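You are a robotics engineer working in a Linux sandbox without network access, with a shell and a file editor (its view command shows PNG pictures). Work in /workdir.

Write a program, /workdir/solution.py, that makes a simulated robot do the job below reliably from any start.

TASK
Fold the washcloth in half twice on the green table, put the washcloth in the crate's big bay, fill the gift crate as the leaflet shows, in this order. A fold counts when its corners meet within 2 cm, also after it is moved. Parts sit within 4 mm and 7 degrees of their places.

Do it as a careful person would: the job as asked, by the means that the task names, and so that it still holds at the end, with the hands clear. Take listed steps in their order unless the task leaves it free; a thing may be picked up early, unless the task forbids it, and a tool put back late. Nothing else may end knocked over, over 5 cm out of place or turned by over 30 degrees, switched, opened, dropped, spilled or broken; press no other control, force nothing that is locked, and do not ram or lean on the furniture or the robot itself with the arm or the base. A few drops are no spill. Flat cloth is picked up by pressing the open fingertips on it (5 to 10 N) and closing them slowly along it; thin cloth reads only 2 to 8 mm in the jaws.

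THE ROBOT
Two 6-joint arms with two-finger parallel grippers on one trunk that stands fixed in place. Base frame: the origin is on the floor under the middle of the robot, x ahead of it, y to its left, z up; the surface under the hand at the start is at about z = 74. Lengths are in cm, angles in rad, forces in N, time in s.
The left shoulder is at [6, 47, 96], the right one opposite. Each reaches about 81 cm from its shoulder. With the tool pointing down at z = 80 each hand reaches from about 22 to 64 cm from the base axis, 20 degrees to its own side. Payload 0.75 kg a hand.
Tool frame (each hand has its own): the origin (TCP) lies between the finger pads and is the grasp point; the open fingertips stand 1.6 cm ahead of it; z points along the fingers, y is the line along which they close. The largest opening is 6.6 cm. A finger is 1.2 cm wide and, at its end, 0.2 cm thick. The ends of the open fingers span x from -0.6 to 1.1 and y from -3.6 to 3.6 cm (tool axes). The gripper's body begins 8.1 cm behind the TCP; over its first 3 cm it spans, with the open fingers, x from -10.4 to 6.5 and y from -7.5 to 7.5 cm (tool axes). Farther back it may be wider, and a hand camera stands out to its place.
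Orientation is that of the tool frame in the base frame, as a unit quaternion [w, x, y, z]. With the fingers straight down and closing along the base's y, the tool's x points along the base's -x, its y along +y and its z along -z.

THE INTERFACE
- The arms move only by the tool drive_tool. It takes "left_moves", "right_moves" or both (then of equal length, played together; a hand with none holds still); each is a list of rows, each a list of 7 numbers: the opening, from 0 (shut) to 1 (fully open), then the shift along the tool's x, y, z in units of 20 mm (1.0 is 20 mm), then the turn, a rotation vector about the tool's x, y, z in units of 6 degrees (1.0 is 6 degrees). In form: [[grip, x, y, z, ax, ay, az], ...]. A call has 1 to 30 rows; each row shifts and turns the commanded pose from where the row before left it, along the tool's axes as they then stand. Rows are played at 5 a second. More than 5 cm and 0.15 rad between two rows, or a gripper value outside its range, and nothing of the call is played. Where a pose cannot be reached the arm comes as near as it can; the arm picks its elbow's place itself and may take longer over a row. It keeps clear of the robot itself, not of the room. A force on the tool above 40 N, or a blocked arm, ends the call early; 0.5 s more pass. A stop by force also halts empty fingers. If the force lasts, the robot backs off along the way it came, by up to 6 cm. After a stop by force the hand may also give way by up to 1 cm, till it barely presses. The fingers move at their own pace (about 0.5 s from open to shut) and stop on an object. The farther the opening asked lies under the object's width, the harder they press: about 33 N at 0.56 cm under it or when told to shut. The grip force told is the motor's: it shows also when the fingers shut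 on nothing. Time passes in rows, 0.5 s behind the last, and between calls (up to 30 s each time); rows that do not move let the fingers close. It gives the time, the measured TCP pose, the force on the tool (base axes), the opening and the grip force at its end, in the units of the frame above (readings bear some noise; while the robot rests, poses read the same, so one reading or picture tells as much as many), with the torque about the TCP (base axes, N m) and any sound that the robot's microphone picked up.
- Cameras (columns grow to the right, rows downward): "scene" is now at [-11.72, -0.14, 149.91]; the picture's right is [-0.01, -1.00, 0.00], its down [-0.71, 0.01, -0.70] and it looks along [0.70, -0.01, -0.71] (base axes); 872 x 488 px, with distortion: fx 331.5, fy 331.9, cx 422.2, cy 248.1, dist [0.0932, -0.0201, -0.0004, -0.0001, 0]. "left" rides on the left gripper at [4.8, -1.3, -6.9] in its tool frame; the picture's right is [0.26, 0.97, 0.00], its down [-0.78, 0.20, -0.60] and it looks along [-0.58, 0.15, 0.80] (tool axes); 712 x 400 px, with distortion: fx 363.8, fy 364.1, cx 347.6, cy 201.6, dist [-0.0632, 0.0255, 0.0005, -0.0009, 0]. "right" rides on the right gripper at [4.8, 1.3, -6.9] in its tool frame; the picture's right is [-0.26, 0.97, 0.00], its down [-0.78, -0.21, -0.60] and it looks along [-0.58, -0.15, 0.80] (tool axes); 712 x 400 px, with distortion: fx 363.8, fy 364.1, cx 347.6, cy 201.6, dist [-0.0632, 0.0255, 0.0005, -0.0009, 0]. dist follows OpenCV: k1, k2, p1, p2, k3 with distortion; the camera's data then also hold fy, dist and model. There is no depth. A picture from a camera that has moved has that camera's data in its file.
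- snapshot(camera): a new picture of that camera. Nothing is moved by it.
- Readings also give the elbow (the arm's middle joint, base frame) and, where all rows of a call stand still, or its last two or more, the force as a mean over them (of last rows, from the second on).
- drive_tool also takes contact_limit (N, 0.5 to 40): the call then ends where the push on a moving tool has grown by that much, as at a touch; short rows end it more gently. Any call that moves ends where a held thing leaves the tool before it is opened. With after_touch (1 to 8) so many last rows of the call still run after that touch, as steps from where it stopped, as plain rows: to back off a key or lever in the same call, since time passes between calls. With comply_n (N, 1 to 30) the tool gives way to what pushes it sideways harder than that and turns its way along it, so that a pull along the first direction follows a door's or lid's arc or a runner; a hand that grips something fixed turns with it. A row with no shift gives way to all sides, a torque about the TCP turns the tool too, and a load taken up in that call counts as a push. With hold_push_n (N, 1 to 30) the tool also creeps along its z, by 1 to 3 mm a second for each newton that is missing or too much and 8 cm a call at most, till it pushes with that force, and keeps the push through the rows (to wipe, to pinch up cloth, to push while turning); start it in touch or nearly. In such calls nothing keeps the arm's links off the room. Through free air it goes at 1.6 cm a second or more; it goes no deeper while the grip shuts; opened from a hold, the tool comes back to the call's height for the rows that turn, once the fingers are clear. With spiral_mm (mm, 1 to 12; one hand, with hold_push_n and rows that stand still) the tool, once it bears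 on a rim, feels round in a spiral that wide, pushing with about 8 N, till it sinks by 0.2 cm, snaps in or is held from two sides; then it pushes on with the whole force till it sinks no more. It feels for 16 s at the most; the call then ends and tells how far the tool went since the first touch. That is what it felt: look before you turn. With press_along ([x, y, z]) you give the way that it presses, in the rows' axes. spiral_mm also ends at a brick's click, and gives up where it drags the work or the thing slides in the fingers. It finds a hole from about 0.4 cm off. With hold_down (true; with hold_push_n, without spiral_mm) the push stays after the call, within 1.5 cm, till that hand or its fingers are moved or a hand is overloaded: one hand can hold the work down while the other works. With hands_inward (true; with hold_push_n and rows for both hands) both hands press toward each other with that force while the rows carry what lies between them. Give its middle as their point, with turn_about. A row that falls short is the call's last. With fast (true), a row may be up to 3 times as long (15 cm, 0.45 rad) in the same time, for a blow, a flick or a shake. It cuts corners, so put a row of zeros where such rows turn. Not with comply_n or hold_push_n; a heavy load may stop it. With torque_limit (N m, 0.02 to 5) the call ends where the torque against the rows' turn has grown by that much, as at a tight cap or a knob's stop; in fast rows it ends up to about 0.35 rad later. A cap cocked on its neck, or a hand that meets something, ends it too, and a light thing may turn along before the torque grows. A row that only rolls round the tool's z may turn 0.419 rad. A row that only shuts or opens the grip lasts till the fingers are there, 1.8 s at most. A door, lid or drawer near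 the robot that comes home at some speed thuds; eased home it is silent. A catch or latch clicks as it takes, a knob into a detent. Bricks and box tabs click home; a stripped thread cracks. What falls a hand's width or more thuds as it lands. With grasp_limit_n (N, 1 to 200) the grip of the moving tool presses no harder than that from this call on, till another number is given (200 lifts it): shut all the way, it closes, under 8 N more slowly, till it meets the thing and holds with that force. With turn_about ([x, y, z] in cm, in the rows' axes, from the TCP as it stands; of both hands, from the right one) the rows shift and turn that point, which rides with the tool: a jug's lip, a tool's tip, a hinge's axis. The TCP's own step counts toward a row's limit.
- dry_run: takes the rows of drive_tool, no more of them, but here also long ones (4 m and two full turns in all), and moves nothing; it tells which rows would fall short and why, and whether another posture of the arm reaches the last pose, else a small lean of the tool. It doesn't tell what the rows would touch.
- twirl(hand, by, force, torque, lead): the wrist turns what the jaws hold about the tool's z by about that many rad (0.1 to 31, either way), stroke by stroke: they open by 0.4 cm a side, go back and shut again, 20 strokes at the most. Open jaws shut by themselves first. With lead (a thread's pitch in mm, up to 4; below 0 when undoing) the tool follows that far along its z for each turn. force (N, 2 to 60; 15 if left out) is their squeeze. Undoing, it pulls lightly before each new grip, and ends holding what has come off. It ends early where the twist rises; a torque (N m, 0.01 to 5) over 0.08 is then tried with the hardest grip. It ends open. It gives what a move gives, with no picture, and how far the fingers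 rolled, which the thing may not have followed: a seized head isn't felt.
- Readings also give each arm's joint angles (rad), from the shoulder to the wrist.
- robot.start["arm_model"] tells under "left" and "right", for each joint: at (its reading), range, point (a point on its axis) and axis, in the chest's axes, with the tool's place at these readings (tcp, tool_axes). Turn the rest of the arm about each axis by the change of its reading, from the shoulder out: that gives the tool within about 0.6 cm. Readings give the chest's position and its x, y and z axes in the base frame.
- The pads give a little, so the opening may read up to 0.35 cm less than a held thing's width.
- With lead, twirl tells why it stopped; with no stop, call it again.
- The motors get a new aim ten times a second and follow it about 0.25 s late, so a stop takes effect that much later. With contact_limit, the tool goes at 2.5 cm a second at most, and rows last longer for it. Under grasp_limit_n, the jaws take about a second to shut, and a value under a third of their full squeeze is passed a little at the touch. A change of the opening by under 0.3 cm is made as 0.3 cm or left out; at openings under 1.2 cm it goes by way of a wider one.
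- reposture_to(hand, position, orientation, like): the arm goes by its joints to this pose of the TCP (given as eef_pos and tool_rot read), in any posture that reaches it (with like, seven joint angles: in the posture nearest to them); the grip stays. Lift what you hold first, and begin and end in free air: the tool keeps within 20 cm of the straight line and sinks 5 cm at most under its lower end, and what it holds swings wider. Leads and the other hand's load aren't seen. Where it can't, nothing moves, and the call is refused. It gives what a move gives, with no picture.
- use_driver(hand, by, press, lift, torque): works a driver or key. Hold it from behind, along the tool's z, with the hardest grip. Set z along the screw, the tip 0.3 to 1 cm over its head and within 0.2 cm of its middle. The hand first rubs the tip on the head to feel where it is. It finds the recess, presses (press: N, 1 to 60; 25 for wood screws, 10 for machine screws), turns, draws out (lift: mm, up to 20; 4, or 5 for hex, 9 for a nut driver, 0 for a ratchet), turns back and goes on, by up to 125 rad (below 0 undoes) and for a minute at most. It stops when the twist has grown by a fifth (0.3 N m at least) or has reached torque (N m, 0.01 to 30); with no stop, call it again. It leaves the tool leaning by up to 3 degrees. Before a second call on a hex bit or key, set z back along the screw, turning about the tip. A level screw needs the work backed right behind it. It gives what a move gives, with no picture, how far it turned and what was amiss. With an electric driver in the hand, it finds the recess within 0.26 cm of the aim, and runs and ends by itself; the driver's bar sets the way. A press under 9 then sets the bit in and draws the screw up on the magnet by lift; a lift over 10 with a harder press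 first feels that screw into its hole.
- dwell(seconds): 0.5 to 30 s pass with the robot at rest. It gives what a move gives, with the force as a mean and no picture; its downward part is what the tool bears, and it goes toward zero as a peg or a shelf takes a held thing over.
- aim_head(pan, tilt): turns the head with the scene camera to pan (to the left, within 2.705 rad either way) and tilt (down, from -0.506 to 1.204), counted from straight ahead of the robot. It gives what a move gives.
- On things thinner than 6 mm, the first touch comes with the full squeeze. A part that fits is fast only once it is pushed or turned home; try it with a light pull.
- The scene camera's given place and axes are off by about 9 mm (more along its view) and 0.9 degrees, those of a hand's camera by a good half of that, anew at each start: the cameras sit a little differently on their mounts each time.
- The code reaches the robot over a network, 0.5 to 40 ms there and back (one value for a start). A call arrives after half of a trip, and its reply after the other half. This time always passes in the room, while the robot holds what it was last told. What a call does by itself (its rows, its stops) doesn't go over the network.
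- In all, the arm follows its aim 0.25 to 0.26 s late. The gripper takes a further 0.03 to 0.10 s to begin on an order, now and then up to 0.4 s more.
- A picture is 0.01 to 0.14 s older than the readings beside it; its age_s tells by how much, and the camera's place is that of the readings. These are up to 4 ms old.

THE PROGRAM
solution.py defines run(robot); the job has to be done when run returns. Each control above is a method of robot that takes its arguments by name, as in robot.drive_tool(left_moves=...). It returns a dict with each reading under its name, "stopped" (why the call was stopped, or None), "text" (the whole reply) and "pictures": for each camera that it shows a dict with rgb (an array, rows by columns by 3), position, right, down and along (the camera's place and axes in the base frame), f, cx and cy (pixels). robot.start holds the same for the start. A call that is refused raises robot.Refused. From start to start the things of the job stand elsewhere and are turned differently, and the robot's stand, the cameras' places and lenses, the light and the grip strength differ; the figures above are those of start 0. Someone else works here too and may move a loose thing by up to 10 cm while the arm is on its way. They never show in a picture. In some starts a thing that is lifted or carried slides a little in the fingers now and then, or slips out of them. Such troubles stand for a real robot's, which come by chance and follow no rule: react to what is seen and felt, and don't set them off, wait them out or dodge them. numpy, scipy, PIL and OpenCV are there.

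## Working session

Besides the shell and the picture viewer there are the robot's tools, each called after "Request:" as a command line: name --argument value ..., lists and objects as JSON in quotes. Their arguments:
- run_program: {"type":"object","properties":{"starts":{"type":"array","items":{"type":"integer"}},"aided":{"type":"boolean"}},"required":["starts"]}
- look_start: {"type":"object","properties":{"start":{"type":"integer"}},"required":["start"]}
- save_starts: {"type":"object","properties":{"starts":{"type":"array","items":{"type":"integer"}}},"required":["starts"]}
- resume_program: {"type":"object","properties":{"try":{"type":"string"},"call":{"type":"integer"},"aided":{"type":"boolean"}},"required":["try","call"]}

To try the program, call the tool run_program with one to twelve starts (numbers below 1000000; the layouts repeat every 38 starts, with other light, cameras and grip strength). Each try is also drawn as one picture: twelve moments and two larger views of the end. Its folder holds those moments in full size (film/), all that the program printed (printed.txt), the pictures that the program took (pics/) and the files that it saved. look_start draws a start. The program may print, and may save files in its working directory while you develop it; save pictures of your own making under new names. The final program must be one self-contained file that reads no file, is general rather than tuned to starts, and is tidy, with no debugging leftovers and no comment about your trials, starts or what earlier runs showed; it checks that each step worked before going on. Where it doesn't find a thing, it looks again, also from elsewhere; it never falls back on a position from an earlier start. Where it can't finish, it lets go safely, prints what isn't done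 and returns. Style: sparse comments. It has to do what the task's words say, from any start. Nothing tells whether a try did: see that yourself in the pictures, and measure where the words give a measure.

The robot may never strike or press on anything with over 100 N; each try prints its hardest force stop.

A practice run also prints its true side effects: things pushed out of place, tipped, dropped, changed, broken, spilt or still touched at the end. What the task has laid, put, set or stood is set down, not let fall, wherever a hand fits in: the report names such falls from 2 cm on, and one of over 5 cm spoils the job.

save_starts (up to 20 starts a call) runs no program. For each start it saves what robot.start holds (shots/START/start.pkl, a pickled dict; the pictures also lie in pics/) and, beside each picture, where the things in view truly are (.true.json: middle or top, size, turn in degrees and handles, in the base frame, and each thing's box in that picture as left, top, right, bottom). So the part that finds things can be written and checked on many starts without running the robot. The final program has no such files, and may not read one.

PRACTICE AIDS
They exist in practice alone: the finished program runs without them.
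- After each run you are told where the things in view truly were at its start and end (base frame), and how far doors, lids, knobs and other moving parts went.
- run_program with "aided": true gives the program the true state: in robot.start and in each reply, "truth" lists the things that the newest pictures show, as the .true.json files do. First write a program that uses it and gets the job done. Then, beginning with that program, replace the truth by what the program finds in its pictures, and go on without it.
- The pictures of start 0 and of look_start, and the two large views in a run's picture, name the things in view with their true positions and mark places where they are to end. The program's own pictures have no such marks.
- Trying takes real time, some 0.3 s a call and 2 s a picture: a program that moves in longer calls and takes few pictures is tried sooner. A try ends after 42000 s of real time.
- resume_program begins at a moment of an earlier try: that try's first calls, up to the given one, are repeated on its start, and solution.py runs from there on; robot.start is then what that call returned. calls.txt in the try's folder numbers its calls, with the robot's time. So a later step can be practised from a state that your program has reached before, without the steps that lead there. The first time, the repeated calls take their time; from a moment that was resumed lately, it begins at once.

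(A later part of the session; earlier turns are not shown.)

```bash
cd /workdir && cat src/a_base.py src/c_robot.py
```

```text
from itertools import chain, product

import numpy as np
import cv2
from scipy.optimize import linprog
from scipy.spatial import cKDTree
from scipy.spatial.transform import Rotation
from scipy.stats import theilslopes

TABLE = 74.0
DOWN = np.diag([-1.0, 1.0, -1.0])
SIDE = {"left": 1.0, "right": -1.0}
X, Y, Z = np.eye(3)


def vec(*v):
    return np.array(v, float)


def unit(v):
    return v / (np.linalg.norm(v, axis=-1, keepdims=True) + 1e-12)


def rexp(v):
    return cv2.Rodrigues(np.asarray(v, float))[0]


def rlog(R):
    return Rotation.from_matrix(R).as_rotvec()


def rx(deg):
    return rexp(X * np.radians(deg))


def ry(deg):
    return rexp(Y * np.radians(deg))


def rz(deg):
    return rexp(Z * np.radians(deg))


def pose(p=(0, 0, 0), R=np.eye(3)):
    T = np.eye(4)
    T[:3, :3], T[:3, 3] = R, p
    return T


def inv(T):
    return pose(-T[:3, :3].T @ T[:3, 3], T[:3, :3].T)


def apply(T, P):
    return np.asarray(P, float) @ T[:3, :3].T + T[:3, 3]


def twist(v):
    return pose(v[:3], rexp(v[3:]))


def untwist(T):
    return np.r_[T[:3, 3], rlog(T[:3, :3])]


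def shifted(T, d):
    return pose(T[:3, 3] + d, T[:3, :3])


def blend(A, B, t):
    R = A[:3, :3] @ rexp(t * rlog(A[:3, :3].T @ B[:3, :3]))
    return pose(A[:3, 3] + t * (B[:3, 3] - A[:3, 3]), R)
from src.b_vision import *


# Arms

LOW = vec(-3.054, -1.815, 0.035, -3.054, -1.833, -3.054)
HIGH = vec(3.054, 1.222, 3.107, 3.054, 2.199, 3.054)
EASY_LOW = vec(-1.7, -1.3, 0.5, -2.6, 0.3, -2.93)
EASY_HIGH = vec(1.7, 1.15, 2.8, 2.6, 2.12, 2.93)
UPPER, FORE, HAND = vec(5.955, 0, 30), 30.0, 19.97
OPEN = 6.6
FINGER_LINES = (((0.877, 0.244, 1.45), (1.62, 1.802, -2.2)), ((0.3, -0.016, 1.516), (-0.3, -0.013, 1.494)),
                ((-0.139, -0.005, 1.45), (-1.956, 0.496, -3.6)))
FINGER_HULLS = (
    [(0.85, -0.02, 1.55), (0.85, 0.25, 1.55), (-0.2, -0.02, 1.55), (-0.2, 0.25, 1.55), (1.7, 1.95, -2.5),
     (1.9, 0.45, -3.6), (1.9, 2.3, -3.6), (-2.6, 0.6, -5.4), (-2.6, 2.3, -5.4)],
    [(x, y, z) for y in (0.45, 2.55) for x, z in ((1.9, -3.6), (2.6, -4.35), (2.9, -5.2), (2.7, -6.2), (-2.6, -6.2))])


def prism(outline, half, step=1.2):
    """Points round an outline in x and z, drawn out to either side in y."""
    corners = np.array(outline, float)
    rim = np.vstack([np.linspace(a, b, int(np.linalg.norm(b - a) / step) + 1, endpoint=False)
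                     for a, b in zip(corners, np.roll(corners, -1, 0))])
    return np.array([(x, y, z) for x, z in rim for y in np.linspace(-half, half, int(2 * half / step) + 2)])


FINGER = np.array([(x, y, z) for z in np.linspace(1.6, -8, 17)
                   for x in np.linspace(np.interp(-z, (-1.6, 3.6, 5), (-0.4, -2.4, -2.8)),
                                        np.interp(-z, (-1.6, 2.4, 3.6), (0.9, 1.9, 2.9)), 4)
                   for y in np.linspace(np.interp(-z, (0, 3.6), (0, 0.4)), np.interp(-z, (-1.6, 3.6), (0.27, 2.5)), 4)])
PALM = (prism([(-2.7, -8.1), (2.8, -8.1), (2.8, -10.7), (-2.7, -10.7)], 7.5),
        prism([(2.8, -8.3), (4.3, -7.6), (5.3, -6.8), (6.6, -8.2), (5.5, -9.4), (2.8, -9.2)], 2.2),
        prism([(-3.2, -11), (-6.2, -11.4), (-10.4, -9.7), (-11.4, -12), (-7.3, -14), (-3.2, -14)], 2.3))


class Trouble(Exception):
    pass


class Slip(Trouble):
    pass


def shoulder(name):
    return vec(6, 47 * SIDE[name], 96)


def links(name, q):
    s = -SIDE[name]
    T = pose(shoulder(name), rexp(Z * s * q[0]))
    out = [T]
    for p, turn in ((0 * Z, Y * q[1]), (UPPER, Y * q[2]), (FORE * Z, Z * s * q[3]), (0 * Z, Y * q[4]),
                    (HAND * Z, Z * s * q[5])):
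        T = T @ pose(p, rexp(turn))
        out.append(T)
    return out


def forward(name, q):
    return links(name, q)[-1]


def inverse(name, T):
    s = -SIDE[name]
    w = T[:3, 3] - HAND * T[:3, 2] - shoulder(name)
    upper, bend = np.linalg.norm(UPPER), np.arctan2(UPPER[0], UPPER[2])
    c = (w @ w - upper ** 2 - FORE ** 2) / (2 * upper * FORE)
    elbow = np.arccos(np.clip(c, -1, 1))
    lean = np.arctan2(np.hypot(w[0], w[1]), w[2]) - np.arctan2(FORE * np.sin(elbow), upper + FORE * np.cos(elbow))
    pan = np.arctan2(w[1], w[0])
    W = (rexp(Z * pan) @ rexp(Y * (lean + elbow))).T @ T[:3, :3]
    return vec(s * pan, lean - bend, elbow + bend, s * np.arctan2(W[1, 2], W[0, 2]),
               np.arccos(np.clip(W[2, 2], -1, 1)), s * np.arctan2(W[2, 1], -W[2, 0]))


def slopes(f, n, h=1e-4):
    """Twist of the pose f(x), in its own frame, for each part of x near 0."""
    back = inv(f(np.zeros(n)))
    return np.array([untwist(back @ f(h * e)) for e in np.eye(n)]).T / h


class Arm:
    """An arm whose poses are true ones: the readings' errors, once estimated, are taken out."""

    def __init__(self, name):
        self.name, self.side = name, SIDE[name]
        self.error = np.zeros(18)
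        along, right = unit(vec(-0.577, 0.153 * self.side, 0.802)), unit(vec(0.256 * self.side, 0.967, 0))
        down = unit(np.cross(along, right))
        self.mount = pose((4.76, -1.26 * self.side, -7.0), np.c_[np.cross(down, along), down, along])
        self.way, self.trim = np.zeros(6), np.zeros(6)
        self.opening = OPEN
        self.travel, self.load = np.zeros(6), np.zeros((0, 3))
        self.q = self.aim = self.command = self.width = self.force = None
        self.lost = True

    def read(self, reply):
        q = np.delete(np.array(reply[self.name + "_joint angles"], float), 2)
        T = forward(self.name, q)
        J = T[:3, :3] @ slopes(lambda d: forward(self.name, q + d), 6)[:3]
        self.q = q + J.T @ np.linalg.solve(J @ J.T + 100 * np.eye(3), reply[self.name + "_eef_pos"] - T[:3, 3])
        self.width = reply[self.name + "_grip_width"]
        self.force = np.array(reply[self.name + "_wrist_force"], float)

    def base(self, error):
        return pose(shoulder(self.name)) @ twist(error[:6]) @ pose(-shoulder(self.name))

    def tool(self, q=None, error=None):
        error = self.error if error is None else error
        return self.base(error) @ forward(self.name, (self.q if q is None else q) + error[6:12] + error[12:])

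    def camera(self):
        return self.tool() @ self.mount

    def target(self):
        return self.tool(self.aim)

    def joints(self, T):
        return inverse(self.name, inv(self.base(self.error)) @ T) - self.error[6:12] - self.error[12:]

    def reaches(self, T, spare=0.0):
        q = self.joints(T)
        return bool((q > EASY_LOW + spare).all() and (q < EASY_HIGH - spare).all())

    def adrift(self):
        """Tells whether the commanded pose is unknown, or has wandered from where it is thought to be."""
        return self.lost or np.abs(self.q - self.aim - self.trim).max() > 0.02

    def stretch(self, q):
        return np.linalg.norm((links(self.name, q)[3][:3, 3] - shoulder(self.name))[:2])

    def order(self, q):
        """The pose to command so that the joints, with their sag and friction, come to q."""
        reach = self.stretch(q)
        sag = vec(0, -0.45 * reach, -5.5, 0, -3, 0)
        friction = vec(1.6, 0.8 + 0.23 * reach, 5.3, 2.6, 3.5, 2.0)
        self.way = np.where(np.abs(q - self.aim) > 7e-4, np.sign(q - self.aim), self.way)
        self.travel += np.abs(q - self.aim)
        self.aim = q
        return forward(self.name, np.clip(q + (sag + friction * self.way) / 1000 + self.trim, LOW + 0.02, HIGH - 0.02))

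    def line(self, *poses, start=None, step=3.0, turn=0.1):
        """Joint angles, a row apart, along straight lines through the poses."""
        start = self.aim if start is None else start
        path, A = [], self.tool(start)
        for B in poses:
            d = untwist(inv(A) @ B)
            n = int(max(np.linalg.norm(d[:3]) / step, np.linalg.norm(d[3:]) / turn)) + 1
            path += [self.joints(blend(A, B, (i + 1) / n)) for i in range(n)]
            A = B
        steps = np.abs(np.diff([start, *path], axis=0))
        if steps.max() > 0.6 or np.min(path, 0)[2] < 0.25 or (np.abs(np.array(path)[:, [3, 5]]) > 3.03).any():
            raise Trouble(f"the {self.name} arm cannot follow a path")
        return path

    def swing(self, goal, start=None, step=3.0, turn=0.1):
        """Joint angles, a row apart, as the joints turn evenly to those of goal."""
        start = self.aim if start is None else start
        T = [self.tool(start + (goal - start) * t) for t in np.linspace(0, 1, 7)]
        d = np.array([untwist(inv(a) @ b) for a, b in zip(T, T[1:])])
        n = int(6 * max(np.linalg.norm(d[:, :3], axis=1).max() / step, np.linalg.norm(d[:, 3:], axis=1).max() / turn))
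        return [start + (goal - start) * t for t in np.linspace(0, 1, n + 2)[1:]]

    def eased(self, path):
        """Far out, the shoulder stalls unless it rises slowly."""
        rows = []
        for a, b in zip([self.aim, *path], path):
            n = int(max(0, a[1] - b[1]) / np.interp(self.stretch(a), (48, 53, 56), (0.15, 0.04, 0.018))) + 1
            rows += list(np.linspace(a, b, n + 1)[1:])
        return rows

    def finger_points(self, points, width=None):
        half = Y * (self.width if width is None else width) / 2
        return [(np.array(points, float) + half) * (1, s, 1) for s in (-1, 1)]

    def hull(self, q, width=None):
        """Points of the hand and forearm, each with a radius, in the base frame."""
        frames = [self.base(self.error) @ T for T in links(self.name, q + self.error[6:12] + self.error[12:])]
        P = apply(frames[5], np.vstack([*self.finger_points(FINGER, self.opening if width is None else width),
                                        *PALM, self.load]))
        wrist = frames[3][:3, 3]
        spine = np.vstack([np.linspace(apply(frames[5], -13 * Z), wrist, 3), np.linspace(wrist, frames[2][:3, 3], 9)])
        return np.vstack([P, spine]), np.r_[np.zeros(len(P)), 3.5, 4.0, np.full(len(spine) - 2, 4.5)]

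    def mask_fingers(self, view):
        for hull in FINGER_HULLS:
            for P in self.finger_points(hull):
                C = apply(inv(self.mount), P)
                C[:, 2] = np.maximum(C[:, 2], 0.3)
                view.cover((C[:, None] + np.linspace(0, 1, 9)[:, None, None, None] * (C[None] - C[:, None])).reshape(-1, 3))

    def mask_arm(self, view, camera):
        """Leaves this arm out of another camera's picture."""
        frames = [inv(camera) @ self.base(self.error) @ T for T in links(self.name, self.q + self.error[6:12])]
        for P in (*self.finger_points(FINGER), *PALM):
            view.cover(apply(frames[5], P))
        joints = [apply(frames[5], -12 * Z), *(frames[i][:3, 3] for i in (3, 2, 1))]
        ball = 4.5 * unit(np.array(list(product((-1, 0, 1), repeat=3)), float))
        for a, b in zip(joints, joints[1:]):
            view.cover((np.linspace(a, b, 6)[:, None] + ball).reshape(-1, 3))

    def fit_mount(self, view):
        """Finds how the camera sits on the hand from the outline of the open fingers."""
        view.free[:] = True
        P, D, step = [], [], []
        for (a, b), n, sign in zip(np.array(FINGER_LINES), (30, 8, 30), (-1, 1, 1)):
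            for s, p in zip((-1, 1), self.finger_points(a + np.linspace(0.03, 1, n)[:, None] * (b - a))):
                P.append(p)
                D.append(np.tile(unit(b - a) * (1, s, 1), (n, 1)))
                step.append(np.full((n, 3), 60.0 * s * sign))
        edges = np.vstack(P), np.vstack(D), np.vstack(step), np.ones(sum(map(len, P)))
        J = slopes(lambda d: inv(self.mount @ twist(d)), 6)
        cov = J @ np.diag(vec(0.4, 0.4, 0.65, 0.006, 0.006, 0.006) ** 2) @ J.T
        nominal = inv(self.mount)
        fits = [fit_edges(view, M, edges, cov) for M in search_edges(view, nominal, edges, cov)]
        M, _, share = max(fits, key=lambda fit: fit[2])
        if share > 0.7:
            self.mount = inv(fit_edges(view, M, edges, cov, (2, 1.5, 1), nominal)[0])
        return share > 0.7


class Body:
    """Moves both arms."""

    def __init__(self, robot):
        self.robot = robot
        self.left, self.right = self.arms = Arm("left"), Arm("right")
        for arm in self.arms:
            arm.read(robot.start)
            arm.aim, arm.command = arm.q, forward(arm.name, arm.q)

    def note(self, *words):
        pass

    def call(self, control, **arguments):
        reply = getattr(self.robot, control)(**arguments)
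        for arm in self.arms:
            arm.read(reply)
        return reply

    def anchor(self, arm):
        """Rows are relative; a move by the joints sets the commanded pose anew. Failing that, it is estimated."""
        arm.aim, arm.trim = arm.q, np.zeros(6)
        T = arm.command = arm.order(arm.q)
        x, y, z, w = Rotation.from_matrix(T[:3, :3]).as_quat().tolist()
        try:
            self.call("reposture_to", hand=arm.name, position=T[:3, 3].tolist(), orientation=[w, x, y, z])
        except self.robot.Refused:
            arm.lost = True
        else:
            arm.lost = False

    def play(self, paths, openings=None, **options):
        """Plays joint paths of one or both arms together. Gives why it stopped early, or None."""
        count = max(map(len, paths.values()))
        for first in range(0, count, 30):
            moves = {}
            for arm, path in paths.items():
                rows = moves[arm.name + "_moves"] = []
                for i in range(first, min(first + 30, count)):
                    if openings and arm in openings:
                        arm.opening = openings[arm][min(i, len(openings[arm]) - 1)]
                    T = arm.order(path[min(i, len(path) - 1)])
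                    d = untwist(inv(arm.command) @ T)
                    d /= max(1, np.linalg.norm(d[:3]) / 4.9, np.linalg.norm(d[3:]) / 0.148)
                    arm.command = arm.command @ twist(d)
                    rows.append(np.r_[np.clip(arm.opening / OPEN, 0, 1), d[:3] / 2, d[3:] / np.radians(6)].tolist())
            stopped = self.call("drive_tool", **moves, **options)["stopped"]
            for arm in paths:
                if stopped or np.abs(arm.q - arm.aim).max() > 0.15:
                    arm.aim, arm.command, arm.lost = arm.q, forward(arm.name, arm.q), True
                    stopped = stopped or "fell short"
            if stopped:
                return stopped
        return None

    def go(self, arm, *poses, step=3.0, turn=0.1):
        return self.play({arm: arm.line(*poses, step=step, turn=turn)})

    def settle(self, goals, within=0.1, tries=4):
        """In free air, trims the commands until the tools rest at their goals."""
        for _ in range(tries):
            paths = {}
            for arm, T in goals.items():
                miss = untwist(inv(arm.tool()) @ T)
                if np.linalg.norm(miss[:3]) + 8 * np.linalg.norm(miss[3:]) > within:
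                    arm.trim = np.clip(arm.trim + np.clip(arm.aim - arm.q, -0.02, 0.02), -0.04, 0.04)
                    arm.aim = arm.q
                    paths[arm] = arm.line(T)
            if not paths or self.play(paths):
                return

    def grip(self, arm, opening, rows=2, **options):
        return self.play({arm: [arm.aim] * rows}, {arm: [opening]}, **options)
```

```bash
cd /workdir && cat src/d_world.py src/i_job.py
```

```text
from src.c_robot import *


# Where things are

def boxes_at(T, boxes):
    """Boxes that were moved and turned by quarters."""
    corners = [apply(T, np.reshape(box[:6], (3, 2)).T.astype(float)) for box in boxes]
    return [(*np.c_[P.min(0), P.max(0)].ravel(), box[6]) for P, box in zip(corners, boxes)]


CRATE = [(-10.2, 10.2, -17.1, 17.1, 0, 0.6, "wood"), (-9.6, 9.6, -3.7, -3.1, 0.6, 5.2, "wood"),
         (-10.2, -9.6, -17.1, 17.1, 0, 5.2, "wood"), (9.6, 10.2, -17.1, 17.1, 0, 5.2, "wood"),
         (-9.6, 9.6, -17.1, -16.5, 0, 5.2, "wood"), (-9.6, 9.6, 16.5, 17.1, 0, 5.2, "wood")]
RACK = [(-10.4, 10.4, -5.6, 5.6, 0, 1.4, "rack")]
PLATES = {
    "long": [(-9.5, 9.5, -0.15, 0.15, 0, 2.1, "purple")]
    + [(a, b, -0.15, 0.15, 2.1, 4.2, "purple") for a, b in ((-9.5, -3.45), (-3.05, 3.05), (3.45, 9.5))],
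    "short": [(-6.3, 6.3, -0.15, 0.15, 2.2, 4.2, "purple")]
    + [(a, b, -0.15, 0.15, 0, 2.2, "purple") for a, b in ((-6.3, -0.18), (0.18, 6.3))],
    "card": [(-2.5, 2.5, -0.1, 0.1, 0, 5.6, "card")]}
SLOTS = (("long", pose((0, 4.5, 0.4))), ("short", pose((-3.2, 0, 0.4))), ("short", pose((-3.2, -4.5, 0.4))),
         ("card", pose((7.25, -2.2, 0.4))))


def rack_shape(slots):
    return Shape(RACK + [box for kind, T in slots for box in boxes_at(T, PLATES[kind])])


JARS = {paint: Shape(tubes=[(2.5, 0, 7.05, paint), (1.28, 7.05, 9.76, paint)], step=0.3) for paint in ("orange", "blue")}
JARS |= {paint: Shape(tubes=[(2.6, 0, top, paint)], step=0.3)
         for paint, top in (("pink", 7.4), ("green", 7.4), ("white", 6.4), ("black", 6.4))}
LEAFLET = Shape([(0, 1, -21, 21, 0, 28.2, "card")], step=5)
PLAY = np.radians((0.06, 0.1, 0.1, 0.3, 0.3, 0.3))
PARTS = {"scene": slice(0, 6), "crate": slice(6, 9), "rack": slice(9, 12), "left": slice(12, 30),
         "right": slice(30, 48), "held": slice(48, 54)}


def on_plane(view, camera, uv, z):
    d = view.rays(uv) @ camera[:3, :3].T
    return camera[:3, 3] + d * ((z - camera[2, 3]) / np.minimum(d[..., 2:], -0.05))


def blobs(mask, least=30):
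    """Outlines of a mask's patches, the largest first."""
    found = cv2.findContours(mask.astype(np.uint8), cv2.RETR_EXTERNAL, cv2.CHAIN_APPROX_NONE)[0]
    return [c[:, 0].astype(float) for c in sorted(found, key=cv2.contourArea, reverse=True) if cv2.contourArea(c) > least]


def rectangle(P):
    """Middle, length, width and the long side's angle of the smallest rectangle round points."""
    middle, (a, b), angle = cv2.minAreaRect(P[:, :2].astype(np.float32))
    return vec(*middle), max(a, b), min(a, b), np.radians(angle + 90 * (b > a))


def locate_jar(view, camera, paint, spots):
    """The spot on which a jar's colour best fills its outline without spilling over, and the score."""
    tubes = JARS[paint].tubes
    spots = spots[view.shows(camera, spots + Z * (tubes[-1][2] - 0.3), paint) > 0.5]
    if not len(spots):
        return None, 0.0
    ahead = unit((spots - camera[:3, 3]) * (1, 1, 0))
    frames = np.stack([ahead, np.cross(Z, ahead), np.broadcast_to(Z, ahead.shape)], 1)
    turn = np.linspace(0, 2 * np.pi, 8, endpoint=False)
    inside = [(0.75 * r * np.cos(a), 0.75 * r * np.sin(a), z) for r, _, top, _ in tubes for a in turn
              for z in (top - 0.1, top - 1.2)]
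    r, _, top, _ = tubes[-1]
    outside = [((r + 0.9) * np.cos(a), (r + 0.9) * np.sin(a), top + 0.2) for a in np.linspace(-1, 1, 5)]
    outside += [(0, s * (tubes[0][0] + 0.8), tubes[0][2] - d) for s in (-1, 1) for d in (0, 1, 2)]
    foot = [(0, s * 1.6, z) for s in (-1, 0, 1) for z in (0.8, 2, 3.2)]
    def share(P, *paints):
        return view.shows(camera, spots[:, None] + np.array(P) @ frames, *paints).mean(1)

    score = share(inside, paint) - share(outside, paint) - 0.5 * share(foot, "table") + 0.2 * share(outside, "table")
    return spots[score.argmax()], score.max()


def table_spots(x0, x1, y0, y1, step):
    return np.stack(np.meshgrid(np.arange(x0, x1, step), np.arange(y0, y1, step), [TABLE]), -1).reshape(-1, 3)


class World:
    """A Kalman filter over the crate, the rack, a held thing and the errors of the scene camera and both arms."""

    def __init__(self, body):
        self.body = body
        arm = np.r_[0.4, 0.4, 0.4, np.radians((0.45, 0.45, 0.45, 0.8, 1, 1, 1.5, 1.5, 2.5)), PLAY]
        self.x = np.zeros(54)
        self.cov = np.diag(np.r_[0.6, 0.6, 1.0, [0.01] * 3, np.zeros(6), arm, arm, np.zeros(6)] ** 2)
        for arm in body.arms:
            arm.error = self.x[PARTS[arm.name]]
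        self.shapes = {"crate": Shape(CRATE), "rack": rack_shape(SLOTS)}
        self.found, self.jars, self.packed, self.leaflet = set(), {}, {}, None
        self.front = self.right_end = self.left_end = self.holder = self.grip = None
        self.tones = {}

    def look(self, arm=None):
        name = arm.name if arm else "scene"
        view = View(self.body.robot.snapshot(camera=name)["pictures"][name])
        view.arm = arm
        for other in self.body.arms:
            if other is arm:
                arm.mask_fingers(view)
            else:
                other.mask_arm(view, self.camera(view))
        tone, share = view.table_tone()
        if share > self.tones.get(name, (0, -1))[1]:
            self.tones[name] = tone, share
        view.sort_colours(self.tones[name][0])
        return view

    def hold(self, arm, shape, grip, doubt):
        """From now on a shape rides with a hand, at about the pose grip in its frame; with no hand it stands there."""
        self.drop()
        self.holder, self.grip, self.shapes["held"] = arm, grip, shape
        self.reset("held", 0, doubt)
        if arm:
            arm.load = apply(grip, shape.hull[::1 + len(shape.hull) // 120])

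    def drop(self):
        if self.holder:
            self.holder.load = np.zeros((0, 3))
        self.holder = self.grip = None

    def in_hand(self, x=None):
        return self.grip @ twist((self.x if x is None else x)[PARTS["held"]])

    def solids(self, *without):
        """Everything known to stand on the table, as shapes and their poses."""
        things = {name: (self.shapes[name], self.place(name)) for name in self.found}
        things |= {paint: (JARS[paint], pose(p)) for paint, p in self.jars.items()}
        things |= {paint: (JARS[paint], self.place("crate") @ pose(p)) for paint, p in self.packed.items()}
        if self.leaflet is not None:
            things["leaflet"] = LEAFLET, self.leaflet
        return [thing for name, thing in things.items() if name not in without]

    def clearance(self, P, radius=0.0, without=(), floor=True):
        """How near points come to things; up to 3 cm is told."""
        radius = np.broadcast_to(radius, len(P))
        least = min(3.0, (P[:, 2] - radius).min() - TABLE) if floor else 3.0
        for shape, T in self.solids(*without):
            Q = apply(inv(T), P)
            near = np.linalg.norm(Q - shape.middle, axis=1) - radius < shape.radius + least
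            if near.any():
                least = min(least, (shape.distance(Q[near]) - radius[near]).min())
        return least

    def place(self, name, x=None):
        x = self.x if x is None else x
        if name == "held":
            return (self.holder.tool(error=x[PARTS[self.holder.name]]) if self.holder else pose()) @ self.in_hand(x)
        x, y, yaw = x[PARTS[name]]
        return pose((x, y, TABLE), rexp(Z * yaw))

    def camera(self, view, x=None):
        x = self.x if x is None else x
        if view.arm:
            return view.arm.tool(error=x[PARTS[view.arm.name]]) @ view.arm.mount
        return view.told @ twist(x[PARTS["scene"]])

    def reset(self, name, value, doubt):
        part = PARTS[name]
        self.x[part] = value
        self.cov[part], self.cov[:, part] = 0, 0
        self.cov[part, part] = np.diag(vec(*doubt) ** 2)

    def age(self):
        """The play in a joint is forgotten as the joint moves."""
        for arm in self.body.arms:
            i = np.arange(len(self.x))[PARTS[arm.name]][12:]
            keep = np.exp(-arm.travel / 0.12 - arm.travel.max() / 1.0)
            self.x[i] *= keep
            self.cov[i] *= keep[:, None]
            self.cov[:, i] *= keep
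            self.cov[i, i] += (1 - keep ** 2) * PLAY ** 2
            arm.travel = np.zeros(6)

    def relation(self, view, name):
        """A thing's pose in the camera as a function of the state, its slopes, and the doubt about it."""
        def seen(x):
            return inv(self.camera(view, x)) @ self.place(name, x)

        H = slopes(lambda d: seen(self.x + d), len(self.x))
        J = slopes(lambda d: twist(d) @ seen(self.x), 6)
        noise = J @ np.diag(vec(0.03, 0.03, 0.06, 0.001, 0.001, 0.001) ** 2) @ J.T
        for _, _, top, _ in self.shapes[name].tubes[:1]:
            tilts = 0.03 * np.array([(0, top, 0, 1, 0, 0), (-top, 0, 0, 0, 1, 0)])
            noise += tilts.T @ tilts
        return seen, H, H @ self.cov @ H.T + noise

    def around(self, name):
        """All that may hide a thing or show behind it."""
        held = [(self.shapes["held"], self.place("held"))] if self.grip is not None and name != "held" else []
        return self.solids(name) + held

    def match(self, view, name):
        """A thing's pose in a picture, the information on it, the share of its edges found, and the surprise."""
        self.age()
        seen, _, cov = self.relation(view, name)
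        reach = 14 if name == "held" and view.arm else 8
        M, info, share = match_shape(view, self.shapes[name], self.place(name), seen(self.x), cov, self.around(name), reach)
        miss = untwist(inv(seen(self.x)) @ M)
        return M, info, share, miss @ np.linalg.solve(cov, miss)

    def loosen(self, name, times):
        """Allows for a thing having been pushed, or having slid in the fingers."""
        if name != "held":
            spread = np.diag((1.5, 1.5, 0.08))
        elif self.holder:
            spread = slopes(lambda d: twist(d) @ self.in_hand(), 6) * (0.6, 0.02, 0.6, 0.004, 0.1, 0.004)
        else:
            spread = np.diag((1.0, 1.0, 0, 0, 0, 0))
        self.cov[PARTS[name], PARTS[name]] += times ** 2 * spread @ spread.T

    def observe(self, view, name, least=0.55):
        """Takes in what a picture shows of the crate, the rack or the held thing. Tells whether it was found."""
        M, info, share, surprise = self.match(view, name)
        limit = 12 if view.arm or name == "held" else 4
        stages = ((0.3, 0.75), (1, 0.65))
        if name == "held":
            stages = ((1, 0.75), (3, least))[:2 if self.holder else bool(self.shapes[name].tubes)]
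        for times, enough in stages:
            if share >= enough and surprise <= limit:
                break
            cov = self.cov.copy()
            self.loosen(name, times)
            wide = self.match(view, name)
            self.body.note("wide", times, share, surprise, wide[2:])
            if wide[2] > max(0.68 if name == "held" else least, share + (0.15 if surprise <= limit else -0.03)):
                M, info, share, surprise = wide
            else:
                self.cov = cov
        self.body.note("observe", name, view.arm and view.arm.name, share, surprise, untwist(inv(self.relation(view, name)[0](self.x)) @ M))
        if share < least:
            return False
        start = self.x.copy()
        for _ in range(3):
            seen, H, cov = self.relation(view, name)
            gain = self.cov @ H.T @ np.linalg.inv(cov)
            self.x[:] = start + gain @ (untwist(inv(seen(self.x)) @ M) + H @ (self.x - start))
        self.cov -= gain @ (cov - np.linalg.inv(info + np.linalg.inv(cov))) @ gain.T
        self.cov = (self.cov + self.cov.T) / 2
        return True

    def find(self, view, name):
        """Finds the crate or the rack anywhere in a picture."""
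        paints, height, size, turn = {"crate": (("wood",), 3.0, (35, 24), np.pi / 2),
                                      "rack": (("wood", "purple"), 1.5, (22, 14), 0)}[name]
        mask = cv2.morphologyEx(view.mask(*paints).astype(np.uint8), cv2.MORPH_CLOSE, np.ones((3, 3)))
        mask = cv2.morphologyEx(mask, cv2.MORPH_OPEN, np.ones((5, 5)))
        before, tries = (self.x.copy(), self.cov.copy()), []
        for outline in blobs(mask, 300)[:4]:
            middle, length, width, yaw = rectangle(on_plane(view, self.camera(view), outline, TABLE + height))
            for half in (0, np.pi) if np.abs(vec(length, width) / size - 1).max() < 0.35 else ():
                value = (*middle, (yaw + turn + half + np.pi) % (2 * np.pi) - np.pi)
                self.reset(name, value, (1.5, 1.5, 0.08))
                tries.append((self.match(view, name)[2], value))
        if tries:
            self.reset(name, max(tries)[1], (1.5, 1.5, 0.08))
            if self.observe(view, name):
                self.found.add(name)
                return True
        self.x[:], self.cov = before
        return False

    def track(self, view, name):
        """Looks for the crate or the rack where it stood, and then anywhere."""
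        return name in self.found and self.observe(view, name, 0.7) or self.find(view, name)

    def find_table(self, view):
        """The green table's near edge and its ends."""
        spots = table_spots(15, 100, -95, 75, 0.5).reshape(340, 170, 3)
        green = view.shows(self.camera(view), spots, "table", "cloth") > 0.5
        self.front = spots[0, np.argmax(green[130:230].mean(0) > 0.5), 0]
        self.right_end = spots[np.argmax(green[:, 30:].mean(1) > 0.4), 0, 1]
        self.left_end = spots[-1 - np.argmax(green[::-1, 30:].mean(1) > 0.4), 0, 1]

    def find_leaflet(self, view):
        """The leaflet is a tent whose white front rises from the table."""
        camera, best = self.camera(view), 0.6
        across = np.linspace(-20, 20, 9)
        probes = (([(0.25, y, 0.7) for y in across], "white", 0.2), ([(-0.9, y, 0) for y in across], "table", 0.25),
                  ([(0.36 * z, y, z) for y in across for z in (4, 10, 20)], "white", 0.35),
                  ([(0.36 * z, y, z) for y in (-21.8, 21.8) for z in (2, 5)], "table", 0.2))
        spots = table_spots(45, 95, -35, 40, 0.7)
        spots = spots[view.shows(camera, spots + 2 * Z + 0.7 * X, "table") < 0.5]
        for yaw in range(-30, 31, 2) if len(spots) else ():
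            score = sum(weight * view.shows(camera, spots[:, None] + np.array(P) @ rz(yaw).T, paint).mean(1)
                        for P, paint, weight in probes)
            if score.max() > best:
                best, self.leaflet = score.max(), pose(spots[score.argmax()], rz(yaw) @ ry(20))

    def find_jar(self, view, paint):
        """Looks for a jar where it stood and then all over the green table, and takes note of where it stands."""
        camera, known = self.camera(view), self.jars.get(paint)
        areas = [table_spots(self.front, 100, self.right_end, 30, 0.5)]
        if known is not None:
            areas.insert(0, table_spots(known[0] - 2, known[0] + 2, known[1] - 2, known[1] + 2, 0.4))
        for spots in areas:
            for shape, T in self.solids(*JARS):
                spots = spots[shape.distance(apply(inv(T), spots + 0.3 * Z)) > 1.5]
            if self.leaflet is not None:
                Q = apply(inv(self.leaflet), spots)
                spots = spots[(Q[:, 0] < 0) | (np.abs(Q[:, 1]) > 22)]
            spot, score = locate_jar(view, camera, paint, spots)
            self.body.note("jar", paint, spot, score)
            if score > 0.45:
                T, cov = pose(spot), np.diag(vec(0.5, 0.5, 0.1, 1e-3, 1e-3, 1e-3) ** 2)
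                M, _, share = match_shape(view, JARS[paint], T, inv(camera) @ T, cov, self.solids(paint))
                self.body.note("fit", (camera @ M)[:3, 3], share)
                if share > 0.72:
                    self.jars[paint] = vec(*(camera @ M)[:2, 3], TABLE)
                    return True
        return False
from src.h_jars import *


# The job

class Job(Packing):
    def steps(self):
        plates = [(name, self.pack_plate, index) for index, name in enumerate(
            ("the long divider", "the first short divider", "the second short divider", "the gift card"))]
        jars = [(f"the {paint} jar", self.pack_jar, paint) for paint in JARS]
        return [("finding things", self.prepare), ("the washcloth", self.pack_cloth), *plates[:3], *jars, plates[3],
                ("clearing the hands", self.park)]

    def set_down(self, arm):
        """Lowers what a hand holds onto the nearest free spot of the table."""
        world, T = self.world, arm.target()
        if world.holder is arm and arm.width > 0.04:
            low = shifted(T, Z * (TABLE - apply(T, arm.load)[:, 2].min()))
            shifts = (table_spots(world.front + 6, 64, -45, 45, 3) - low[:3, 3]) * (1, 1, 0)
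            poses = (shifted(low, d) for d in shifts[np.argsort(np.linalg.norm(shifts, axis=1))])
            goal = next((U for U in poses if self.fits(arm, [U, shifted(U, 4 * Z)], OPEN, least=1.5)), None)
            if goal is not None:
                self.travel({arm: shifted(goal, 4 * Z)})
            self.body.play({arm: arm.line(low if goal is None else goal, step=0.5)}, contact_limit=15)

    def open_hand(self, arm):
        if self.world.holder is arm:
            self.world.drop()
        if arm.opening == 0:
            self.body.grip(arm, min(OPEN, arm.width + 1.2))
            self.body.go(arm, arm.target() @ pose(-7 * Z), step=1.8)

    def let_go(self):
        for arm, action in product(self.arms, (self.set_down, self.open_hand, self.park)):
            try:
                action(arm)
            except (Trouble, self.body.robot.Refused):
                continue


def run(robot):
    job = Job(robot)
    steps = job.steps()
    for done, (_, step, *arguments) in enumerate(steps):
        try:
            step(*arguments)
        except (Trouble, robot.Refused) as trouble:
            job.let_go()
            print(f"Stopped: {trouble}. Not done: {', '.join(name for name, *_ in steps[done:])}.")
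            return
```

```bash
cd /workdir && cat lg.sh res.sh spy.py kit.py full.py m42.py; ls runs | tail -20; ./lg.sh 095_start103 "hover|entry|entered|seat|stands|clamp|CP|s[0-9]" 330 | head -60
```

```text
#!/bin/bash
# lg.sh RUN [pattern]: short view of logs
for f in runs/$1*/log.txt; do echo "== $f"; grep -E "${2:-TROUBLE|STOPPED|REFUSED|CORNERS|DONE|wide|placed|seated|Error|line [0-9]}" $f | cut -c1-${3:-170}; done
#!/bin/bash
# res.sh RUN tag : embeds a checkpoint in tmp/res.py
python3 - $1 $2 <<'PY'
import sys,glob,base64,re
d=sorted(glob.glob('runs/'+sys.argv[1]+'*'))[0]
n=re.findall(r'CHECKPOINT '+sys.argv[2]+r' call (\d+)',open(d+'/log.txt').read())[-1]
b=base64.b64encode(open(f'{d}/cp_{sys.argv[2]}.pkl','rb').read()).decode()
open('tmp/res.py','w').write(f'''BLOB = "{b}"
def resumed(robot, cls):
    import base64
    job = cls.__new__(cls); keep = robot.start
    if 'left_joint angles' not in keep: robot.start = robot.dwell(seconds=0.5)
    job.__init__(robot); restore(job, base64.b64decode(BLOB), {n} + robot.n)
    return job
''')
print('resume',d,'call',n)
PY
import pickle, time, traceback, os
np.set_printoptions(precision=2, suppress=True, linewidth=220)
LOG = open('log.txt', 'w'); TIMES = open('times.txt', 'w')
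def fmt(w):
    if isinstance(w, (float, np.floating)): return f'{w:.2f}'
    if isinstance(w, np.ndarray): return np.array2string(w, precision=2).replace('\n', '')
    if isinstance(w, (list, tuple)): return '(' + ' '.join(map(fmt, w)) + ')'
    return str(w)
class Spy:
    def __init__(s, robot): s.r, s.start, s.Refused, s.n, s.last, s.truth = robot, robot.start, robot.Refused, 0, robot.start, {}; s.keep(robot.start)
    def keep(s, r):
        t = r.get('truth')
        if t:
            new = {}
            for x in (t['things'] if isinstance(t, dict) else t): new.setdefault(x['name'], []).append(x)
            s.truth.update(new)
    def __getattr__(s, name):
        def f(**k):
            s.n += 1; t0 = time.time()
            try: r = getattr(s.r, name)(**k)
            except s.Refused as e:
                note('REFUSED', name, e); raise
            s.keep(r); TIMES.write(f"{s.n} {name} {r.get('time', 0):.1f} {time.time() - t0:.1f} {time.time() % 1e4:.0f}\n"); TIMES.flush()
            if 'time' in r: s.last = r
            if r.get('stopped'): note('STOPPED', name, r['stopped'])
            return r
        return f
SPY = [None]
def note(*w):
    LOG.write(f'{SPY[0].n:03d} ' + ' '.join(map(fmt, w)) + '\n'); LOG.flush()
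Body.note = lambda self, *w: note(*w)
def checkpoint(job, tag):
    r = job.body.robot; job.body.robot = None
    pickle.dump(job.__dict__, open(f'cp_{tag}.pkl', 'wb')) if False else pickle.dump(dump(job), open(f'cp_{tag}.pkl', 'wb'))
    job.body.robot = r; note('CHECKPOINT', tag, 'call', r.n)
def dump(job):
    import copy
    plain = lambda o: {k: v for k, v in o.__dict__.items() if is_plain(v)}
    return dict(job=plain(job), world=plain(job.world), body=plain(job.body), arms=[plain(a) for a in job.arms], holder=job.world.holder and job.world.holder.name, shapes={k:(v.boxes,v.tubes,v.step) for k,v in job.world.shapes.items()})
def is_plain(v):
    if isinstance(v, dict): return all(is_plain(k) and is_plain(x) for k, x in v.items())
    if isinstance(v, (list, tuple, set)): return all(map(is_plain, v))
    return v is None or isinstance(v, (np.ndarray, np.generic, str, int, float, bool))
def restore(job, path, call):
    d = pickle.loads(path); d['body'].pop('robot', None)
    if len(d['world']['x'])==48: d['world']['x']=np.r_[d['world']['x'],np.zeros(6)]; d['world']['cov']=np.pad(d['world']['cov'],(0,6)); d['world']['tones']=d['body'].pop('tones')
    for k,v in d.get('shapes',{}).items(): job.world.shapes[k]=Shape(*v)
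    job.__dict__.update(d['job']); job.world.__dict__.update(d['world']); job.body.__dict__.update(d['body'])
    for a, x in zip(job.arms, d['arms']):
        a.__dict__.update(x); a.error = job.world.x[PARTS[a.name]]
    job.world.holder=getattr(job,d['holder']) if d.get('holder') else None
    job.body.robot.n = call
def guarded(f):
    def run(robot):
        SPY[0] = Spy(robot)
        try: f(SPY[0])
        except Exception:
            LOG.write(traceback.format_exc()); LOG.flush(); print(traceback.format_exc()[-300:])
    return run
KIND={'long':'long divider','short':'short divider','card':'gift card'}
def truth_of(job):
    """held thing relative to the crate: truth minus estimate"""
    tr=job.body.robot.truth; w=job.world
    if not tr or w.grip is None: return ''
    if job.fresh: w.look()
    S=w.shapes['held']; P=inv(w.place('crate'))@w.place('held'); e=apply(P,S.middle)
    b=tr["crate's big bay"][0]; R=rz(b['yaw']+90); c=np.array(b['top'])-R@(0,6.7,.6)
    t=min((t for n in (*KIND.values(),*NAMES) for t in tr.get(n,[])),key=lambda t:np.linalg.norm(t['centre']-c-e))
    return 'true',(t['centre']-c)@R,'est',e,'yaw',t['yaw'],round(float(np.degrees(np.arctan2(P[1,0],P[0,0]))),1),'tilt',t.get('tilt'),round(float(np.degrees(np.arccos(min(1,P[2,2])))),1),'crate',c[:2]
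NAMES=('bath oil bottle','bath foam bottle','bath salt jar','body scrub jar','body butter jar','clay mask jar')
Setup.truth=truth_of; Setup.fresh=True
Setup.fresh=False
def tc(job,tag):
    t=job.body.robot.truth.get('washcloth',[{}])[0]; C=np.array(t.get('own_corners',np.zeros((4,3))))
    D=C[:,None]-C; note('CORNERS',tag,C.ravel(),'xy',np.linalg.norm(D[...,:2],axis=2)[np.triu_indices(4,1)],'3d',np.linalg.norm(D,axis=2).max())
def traced(job):
    for name in ('fold_first','fold_second','stow'):
        def wrap(f,name=name):
            def g(*a,**k):
                tc(job,'before '+name); checkpoint(job,'pre_'+name); f(*a,**k)
            return g
        setattr(job,name,wrap(getattr(job,name)))
def do_steps(job,first=0,skip=(),last=99):
    traced(job)
    for k,(name,step,*a) in enumerate(job.steps()):
        if k<first or k in skip or k>last: continue
        try: step(*a)
        except (Trouble,job.body.robot.Refused) as e:
            note('TROUBLE',name,e); print('TROUBLE',name,e); checkpoint(job,f'trouble{k}'); job.let_go()
            if k in (0,2,3,4): return
        if k==1: tc(job,'end')
        note('DONE',name,job.body.robot.last['time']); checkpoint(job,f's{k}')
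@guarded
def run(robot):
    job=resumed(robot,Job); Setup.fresh=False; robot.n=148
    job.body.call('dwell',seconds=0.5)
    for a in job.arms: a.aim=a.q; a.lost=True
    job.left.opening=0
    job.world.shapes['rack']=rack_shape(SLOTS[3:])
    dp=job.draw_plate; first=[1]
    def draw(i):
        if first: first.pop(); job.back_off(job.left,1.4); raise Slip('x')
        return dp(i)
    job.draw_plate=draw
    do_steps(job,first=4,skip=range(5,11))
092_start71
093_start53
094_start77
094_start78
094_start79
094_start82
094_start83
094_start84
094_start88
094_start96
095_start100
095_start102
095_start103
095_start114
095_start118
095_start128
095_start85
095_start86
095_start95
095_start98
== runs/095_start103/log.txt
019 CHECKPOINT s0 call 19
088 CHECKPOINT s1 call 88
102 clamp right [-0.02 -0.01  0.11 -0.   -0.    0.  ] 0.21 (true [-4.  32.6  7.7] est [-3.72 32.53  7.63] yaw -90.00 -89.90 tilt 1 0.40 crate [ 38.4 -31.7])
106 hover (true [  0.1 -10.1  10.5] est [  0.07 -10.11  10.57] yaw 180.00 179.40 tilt 6 6.00 crate [ 38.4 -31.7])
111 entry None [-0.1   0.01 -0.14 -0.   -0.   -0.  ] [-2.8 -0.8  1.4]
114 entered [ 0.02 -0.05 -0.1   0.   -0.    0.  ] [-2.2  0.2 11.4] (true [ -0.1 -10.1   2.7] est [ -0.04 -10.16   2.69] yaw -180.00 179.90 tilt 0 0.20 crate [ 38.4 -31.7])
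116 seat True 0.08
118 stands True 0.16 (true [ -0.1 -10.1   2.7] est [  0.1  -10.15   2.64] yaw -180.00 180.00 tilt 0 0.50 crate [ 38.4 -31.7])
118 CHECKPOINT s2 call 118
131 clamp right [-0.03  0.02  0.03  0.    0.   -0.  ] 0.18 (true [-4.  35.   7.8] est [-3.76 34.99  7.82] yaw -90.00 -90.20 tilt 1 0.50 crate [ 38.4 -31.7])
135 hover (true [  3.6 -10.3  10.4] est [  3.47 -10.39  10.5 ] yaw -90.00 -89.80 tilt 8 7.70 crate [ 38.4 -31.7])
141 entry None [ 0.01 -0.04 -0.05  0.   -0.    0.01] [ 0.3 -0.1  1.5]
142 entered [-0.33 -0.01 -1.78  0.01 -0.   -0.01] [0.  0.2 0.1] (true [  3.3 -10.1   4.4] est [  3.25 -10.16   4.41] yaw -89.00 -89.50 tilt 3 0.50 crate [ 38.4 -31.7])
144 seat True 1.81
149 hover (true [  3.3 -10.2  10.5] est [  3.23 -10.3   10.57] yaw -90.00 -90.00 tilt 11 9.10 crate [ 38.4 -31.7])
155 entry None [ 0.01 -0.12 -0.18  0.   -0.   -0.  ] [1.1 0.6 1.6]
157 entered [-0.36 -0.13 -2.04  0.01 -0.   -0.01] [-0.8  0.   6.1] (true [  3.5 -10.1   4.7] est [  3.38 -10.16   4.68] yaw -89.00 -89.60 tilt 4 0.80 crate [ 38.4 -31.7])
159 seat True 2.03
164 hover (true [  3.3 -10.2  10.6] est [  3.26 -10.31  10.58] yaw -90.00 -89.60 tilt 12 8.90 crate [ 38.4 -31.7])
170 entry None [ 0.04 -0.1  -0.17  0.01  0.   -0.  ] [ 1.  -1.1  2.2]
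172 entered [-0.37 -0.19 -2.06  0.01  0.   -0.01] [-1.3 -0.1  8.4] (true [  3.6 -10.1   4.7] est [  3.44 -10.16   4.69] yaw -89.00 -89.60 tilt 4 0.60 crate [ 38.4 -31.7])
174 seat True 2.06
179 hover (true [  3.5 -10.3  10.6] est [  3.41 -10.41  10.54] yaw -90.00 -89.90 tilt 12 8.70 crate [ 38.4 -31.7])
182 entry None [ 0.05 -0.04  0.01  0.    0.    0.01] [0.3 0.2 1.8]
183 entered [-0.31 -0.1  -2.09  0.01 -0.    0.  ] [-0.5 -1.   6.7] (true [  3.5 -10.1   4.7] est [  3.4  -10.21   4.72] yaw -90.00 -90.30 tilt 4 0.60 crate [ 38.4 -31.7])
185 seat True 2.05
190 hover (true [  3.4 -10.2  10.5] est [  3.27 -10.32  10.52] yaw -90.00 -90.00 tilt 12 9.00 crate [ 38.4 -31.7])
196 entry None [ 0.15  0.08 -0.02 -0.   -0.    0.01] [1.5 0.5 2.7]
198 entered [-0.34 -0.12 -1.97  0.01  0.   -0.01] [-1.4  0.2  6. ] (true [  3.5 -10.1   4.6] est [  3.36 -10.16   4.6 ] yaw -89.00 -89.40 tilt 4 0.50 crate [ 38.4 -31.7])
200 seat True 1.97
```

```bash
cd /workdir && ls runs/095_start103/ runs/095_start103/pics | tail -50; sed -n 135,200p runs/095_start103/calls.txt | cut -c1-220; ./lg.sh 095_start103 "STOPPED|observe held" 250 | tail -30
```

```text
136_left.json
136_left.png
143_scene.json
143_scene.png
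144_right.json
144_right.png
152_scene.json
152_scene.png
153_right.json
153_right.png
162_scene.json
162_scene.png
163_right.json
163_right.png
167_scene.json
167_scene.png
168_right.json
168_right.png
178_scene.json
178_scene.png
179_right.json
179_right.png
183_scene.json
183_scene.png
184_right.json
184_right.png
193_scene.json
193_scene.png
194_right.json
194_right.png
198_scene.json
198_scene.png
199_right.json
199_right.png
204_scene.json
204_scene.png
205_right.json
205_right.png
209_scene.json
209_scene.png
210_right.json
210_right.png
219_scene.json
219_scene.png
220_right.json
220_right.png
229_scene.json
229_scene.png
231_scene.json
231_scene.png
135 204.0 s snapshot
136 206.1 s drive_tool
137 206.8 s drive_tool
138 207.5 s drive_tool
139 208.3 s drive_tool
140 209.2 s drive_tool
141 213.3 s drive_tool
142 215.3 s drive_tool
143 215.3 s snapshot
144 215.5 s snapshot
145 218.3 s drive_tool
146 219.1 s reposture_to
147 220.0 s drive_tool
148 220.0 s snapshot
149 220.2 s snapshot
150 222.5 s drive_tool
151 223.3 s drive_tool
152 224.0 s drive_tool
153 224.7 s drive_tool
154 225.5 s drive_tool
155 229.8 s drive_tool
156 230.5 s drive_tool
157 232.4 s drive_tool
158 232.5 s snapshot
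159 232.6 s snapshot
160 235.8 s drive_tool
161 236.5 s reposture_to
162 237.4 s drive_tool
163 237.5 s snapshot
164 237.6 s snapshot
165 240.0 s drive_tool
166 240.8 s drive_tool
167 241.5 s drive_tool
168 242.2 s drive_tool
169 242.9 s drive_tool
170 247.1 s drive_tool
171 247.9 s drive_tool
172 249.9 s drive_tool
173 249.9 s snapshot
174 250.1 s snapshot
175 253.3 s drive_tool
176 254.0 s reposture_to
177 254.9 s drive_tool
178 255.0 s snapshot
179 255.1 s snapshot
180 257.1 s drive_tool
181 257.9 s drive_tool
182 261.8 s drive_tool
183 263.7 s drive_tool
184 263.7 s snapshot
185 263.8 s snapshot
186 267.1 s drive_tool
187 267.8 s reposture_to
188 268.8 s drive_tool
189 268.8 s snapshot
190 268.9 s snapshot
191 271.4 s drive_tool
192 272.1 s drive_tool
193 273.0 s drive_tool
194 273.7 s drive_tool
195 274.4 s drive_tool
196 278.5 s drive_tool
197 279.2 s drive_tool
198 281.2 s drive_tool
199 281.2 s snapshot
200 281.4 s snapshot
116 observe held None 0.57 0.00 [ 0.   -0.   -0.01 -0.   -0.    0.  ]
116 observe held right 0.62 0.01 [ 0.    0.    0.01  0.   -0.   -0.  ]
118 observe held right 0.59 0.39 [-0.07  0.05 -0.07 -0.   -0.01 -0.  ]
127 observe held None 0.93 0.29 [ 0.05  0.06  0.02  0.   -0.    0.  ]
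127 observe held right 0.93 0.35 [ 0.09  0.07 -0.01  0.   -0.    0.  ]
135 observe held None 0.85 1.04 [ 0.18 -0.06 -0.01 -0.   -0.01  0.01]
135 observe held right 0.82 1.36 [-0.12  0.    0.03  0.    0.   -0.  ]
142 STOPPED drive_tool stopped in row 8 (right hand): the force on the tool changed by as much as was asked; the commanded pose now lies on the row's line, as far along as the tool got
144 observe held None 0.95 0.92 [ 0.1  -0.05  0.05 -0.    0.   -0.  ]
144 observe held right 0.83 0.30 [-0.01  0.02 -0.03  0.    0.   -0.  ]
149 observe held None 0.85 0.83 [ 0.09 -0.06  0.05 -0.    0.    0.  ]
149 observe held right 0.71 0.85 [-0.05 -0.    0.   -0.    0.   -0.  ]
157 STOPPED drive_tool stopped in row 7 (right hand): the force on the tool changed by as much as was asked; the commanded pose now lies on the row's line, as far along as the tool got
159 observe held None 0.87 0.66 [ 0.08 -0.03  0.04 -0.    0.   -0.  ]
159 observe held right 0.57 0.08 [ 0.01 -0.    0.01 -0.    0.    0.  ]
164 observe held None 0.82 1.43 [ 0.09 -0.02  0.09  0.    0.   -0.  ]
164 observe held right 0.68 0.30 [-0.03 -0.   -0.    0.    0.   -0.  ]
172 STOPPED drive_tool stopped in row 7 (right hand): the force on the tool changed by as much as was asked; the commanded pose now lies on the row's line, as far along as the tool got
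174 observe held None 0.92 0.68 [ 0.08  0.03  0.05  0.    0.   -0.  ]
174 observe held right 0.50 0.08 [ 0.01 -0.01  0.   -0.   -0.   -0.  ]
179 observe held None 0.75 1.60 [ 0.09 -0.06  0.08 -0.    0.   -0.  ]
179 observe held right 0.58 0.19 [-0.02 -0.   -0.    0.    0.   -0.  ]
183 STOPPED drive_tool stopped in row 7 (right hand): the force on the tool changed by as much as was asked; the commanded pose now lies on the row's line, as far along as the tool got
185 observe held None 0.85 0.43 [ 0.04  0.01  0.03  0.    0.   -0.  ]
185 observe held right 0.60 0.11 [-0.    0.   -0.02  0.    0.   -0.  ]
190 observe held None 0.80 1.33 [ 0.06 -0.03  0.08 -0.    0.   -0.  ]
190 observe held right 0.63 0.21 [-0.02  0.   -0.    0.    0.   -0.  ]
198 STOPPED drive_tool stopped in row 7 (right hand): the force on the tool changed by as much as was asked; the commanded pose now lies on the row's line, as far along as the tool got
200 observe held None 0.89 0.75 [ 0.09  0.01  0.05  0.   -0.   -0.  ]
200 observe held right 0.68 0.28 [ 0.    0.02 -0.    0.   -0.   -0.  ]
```

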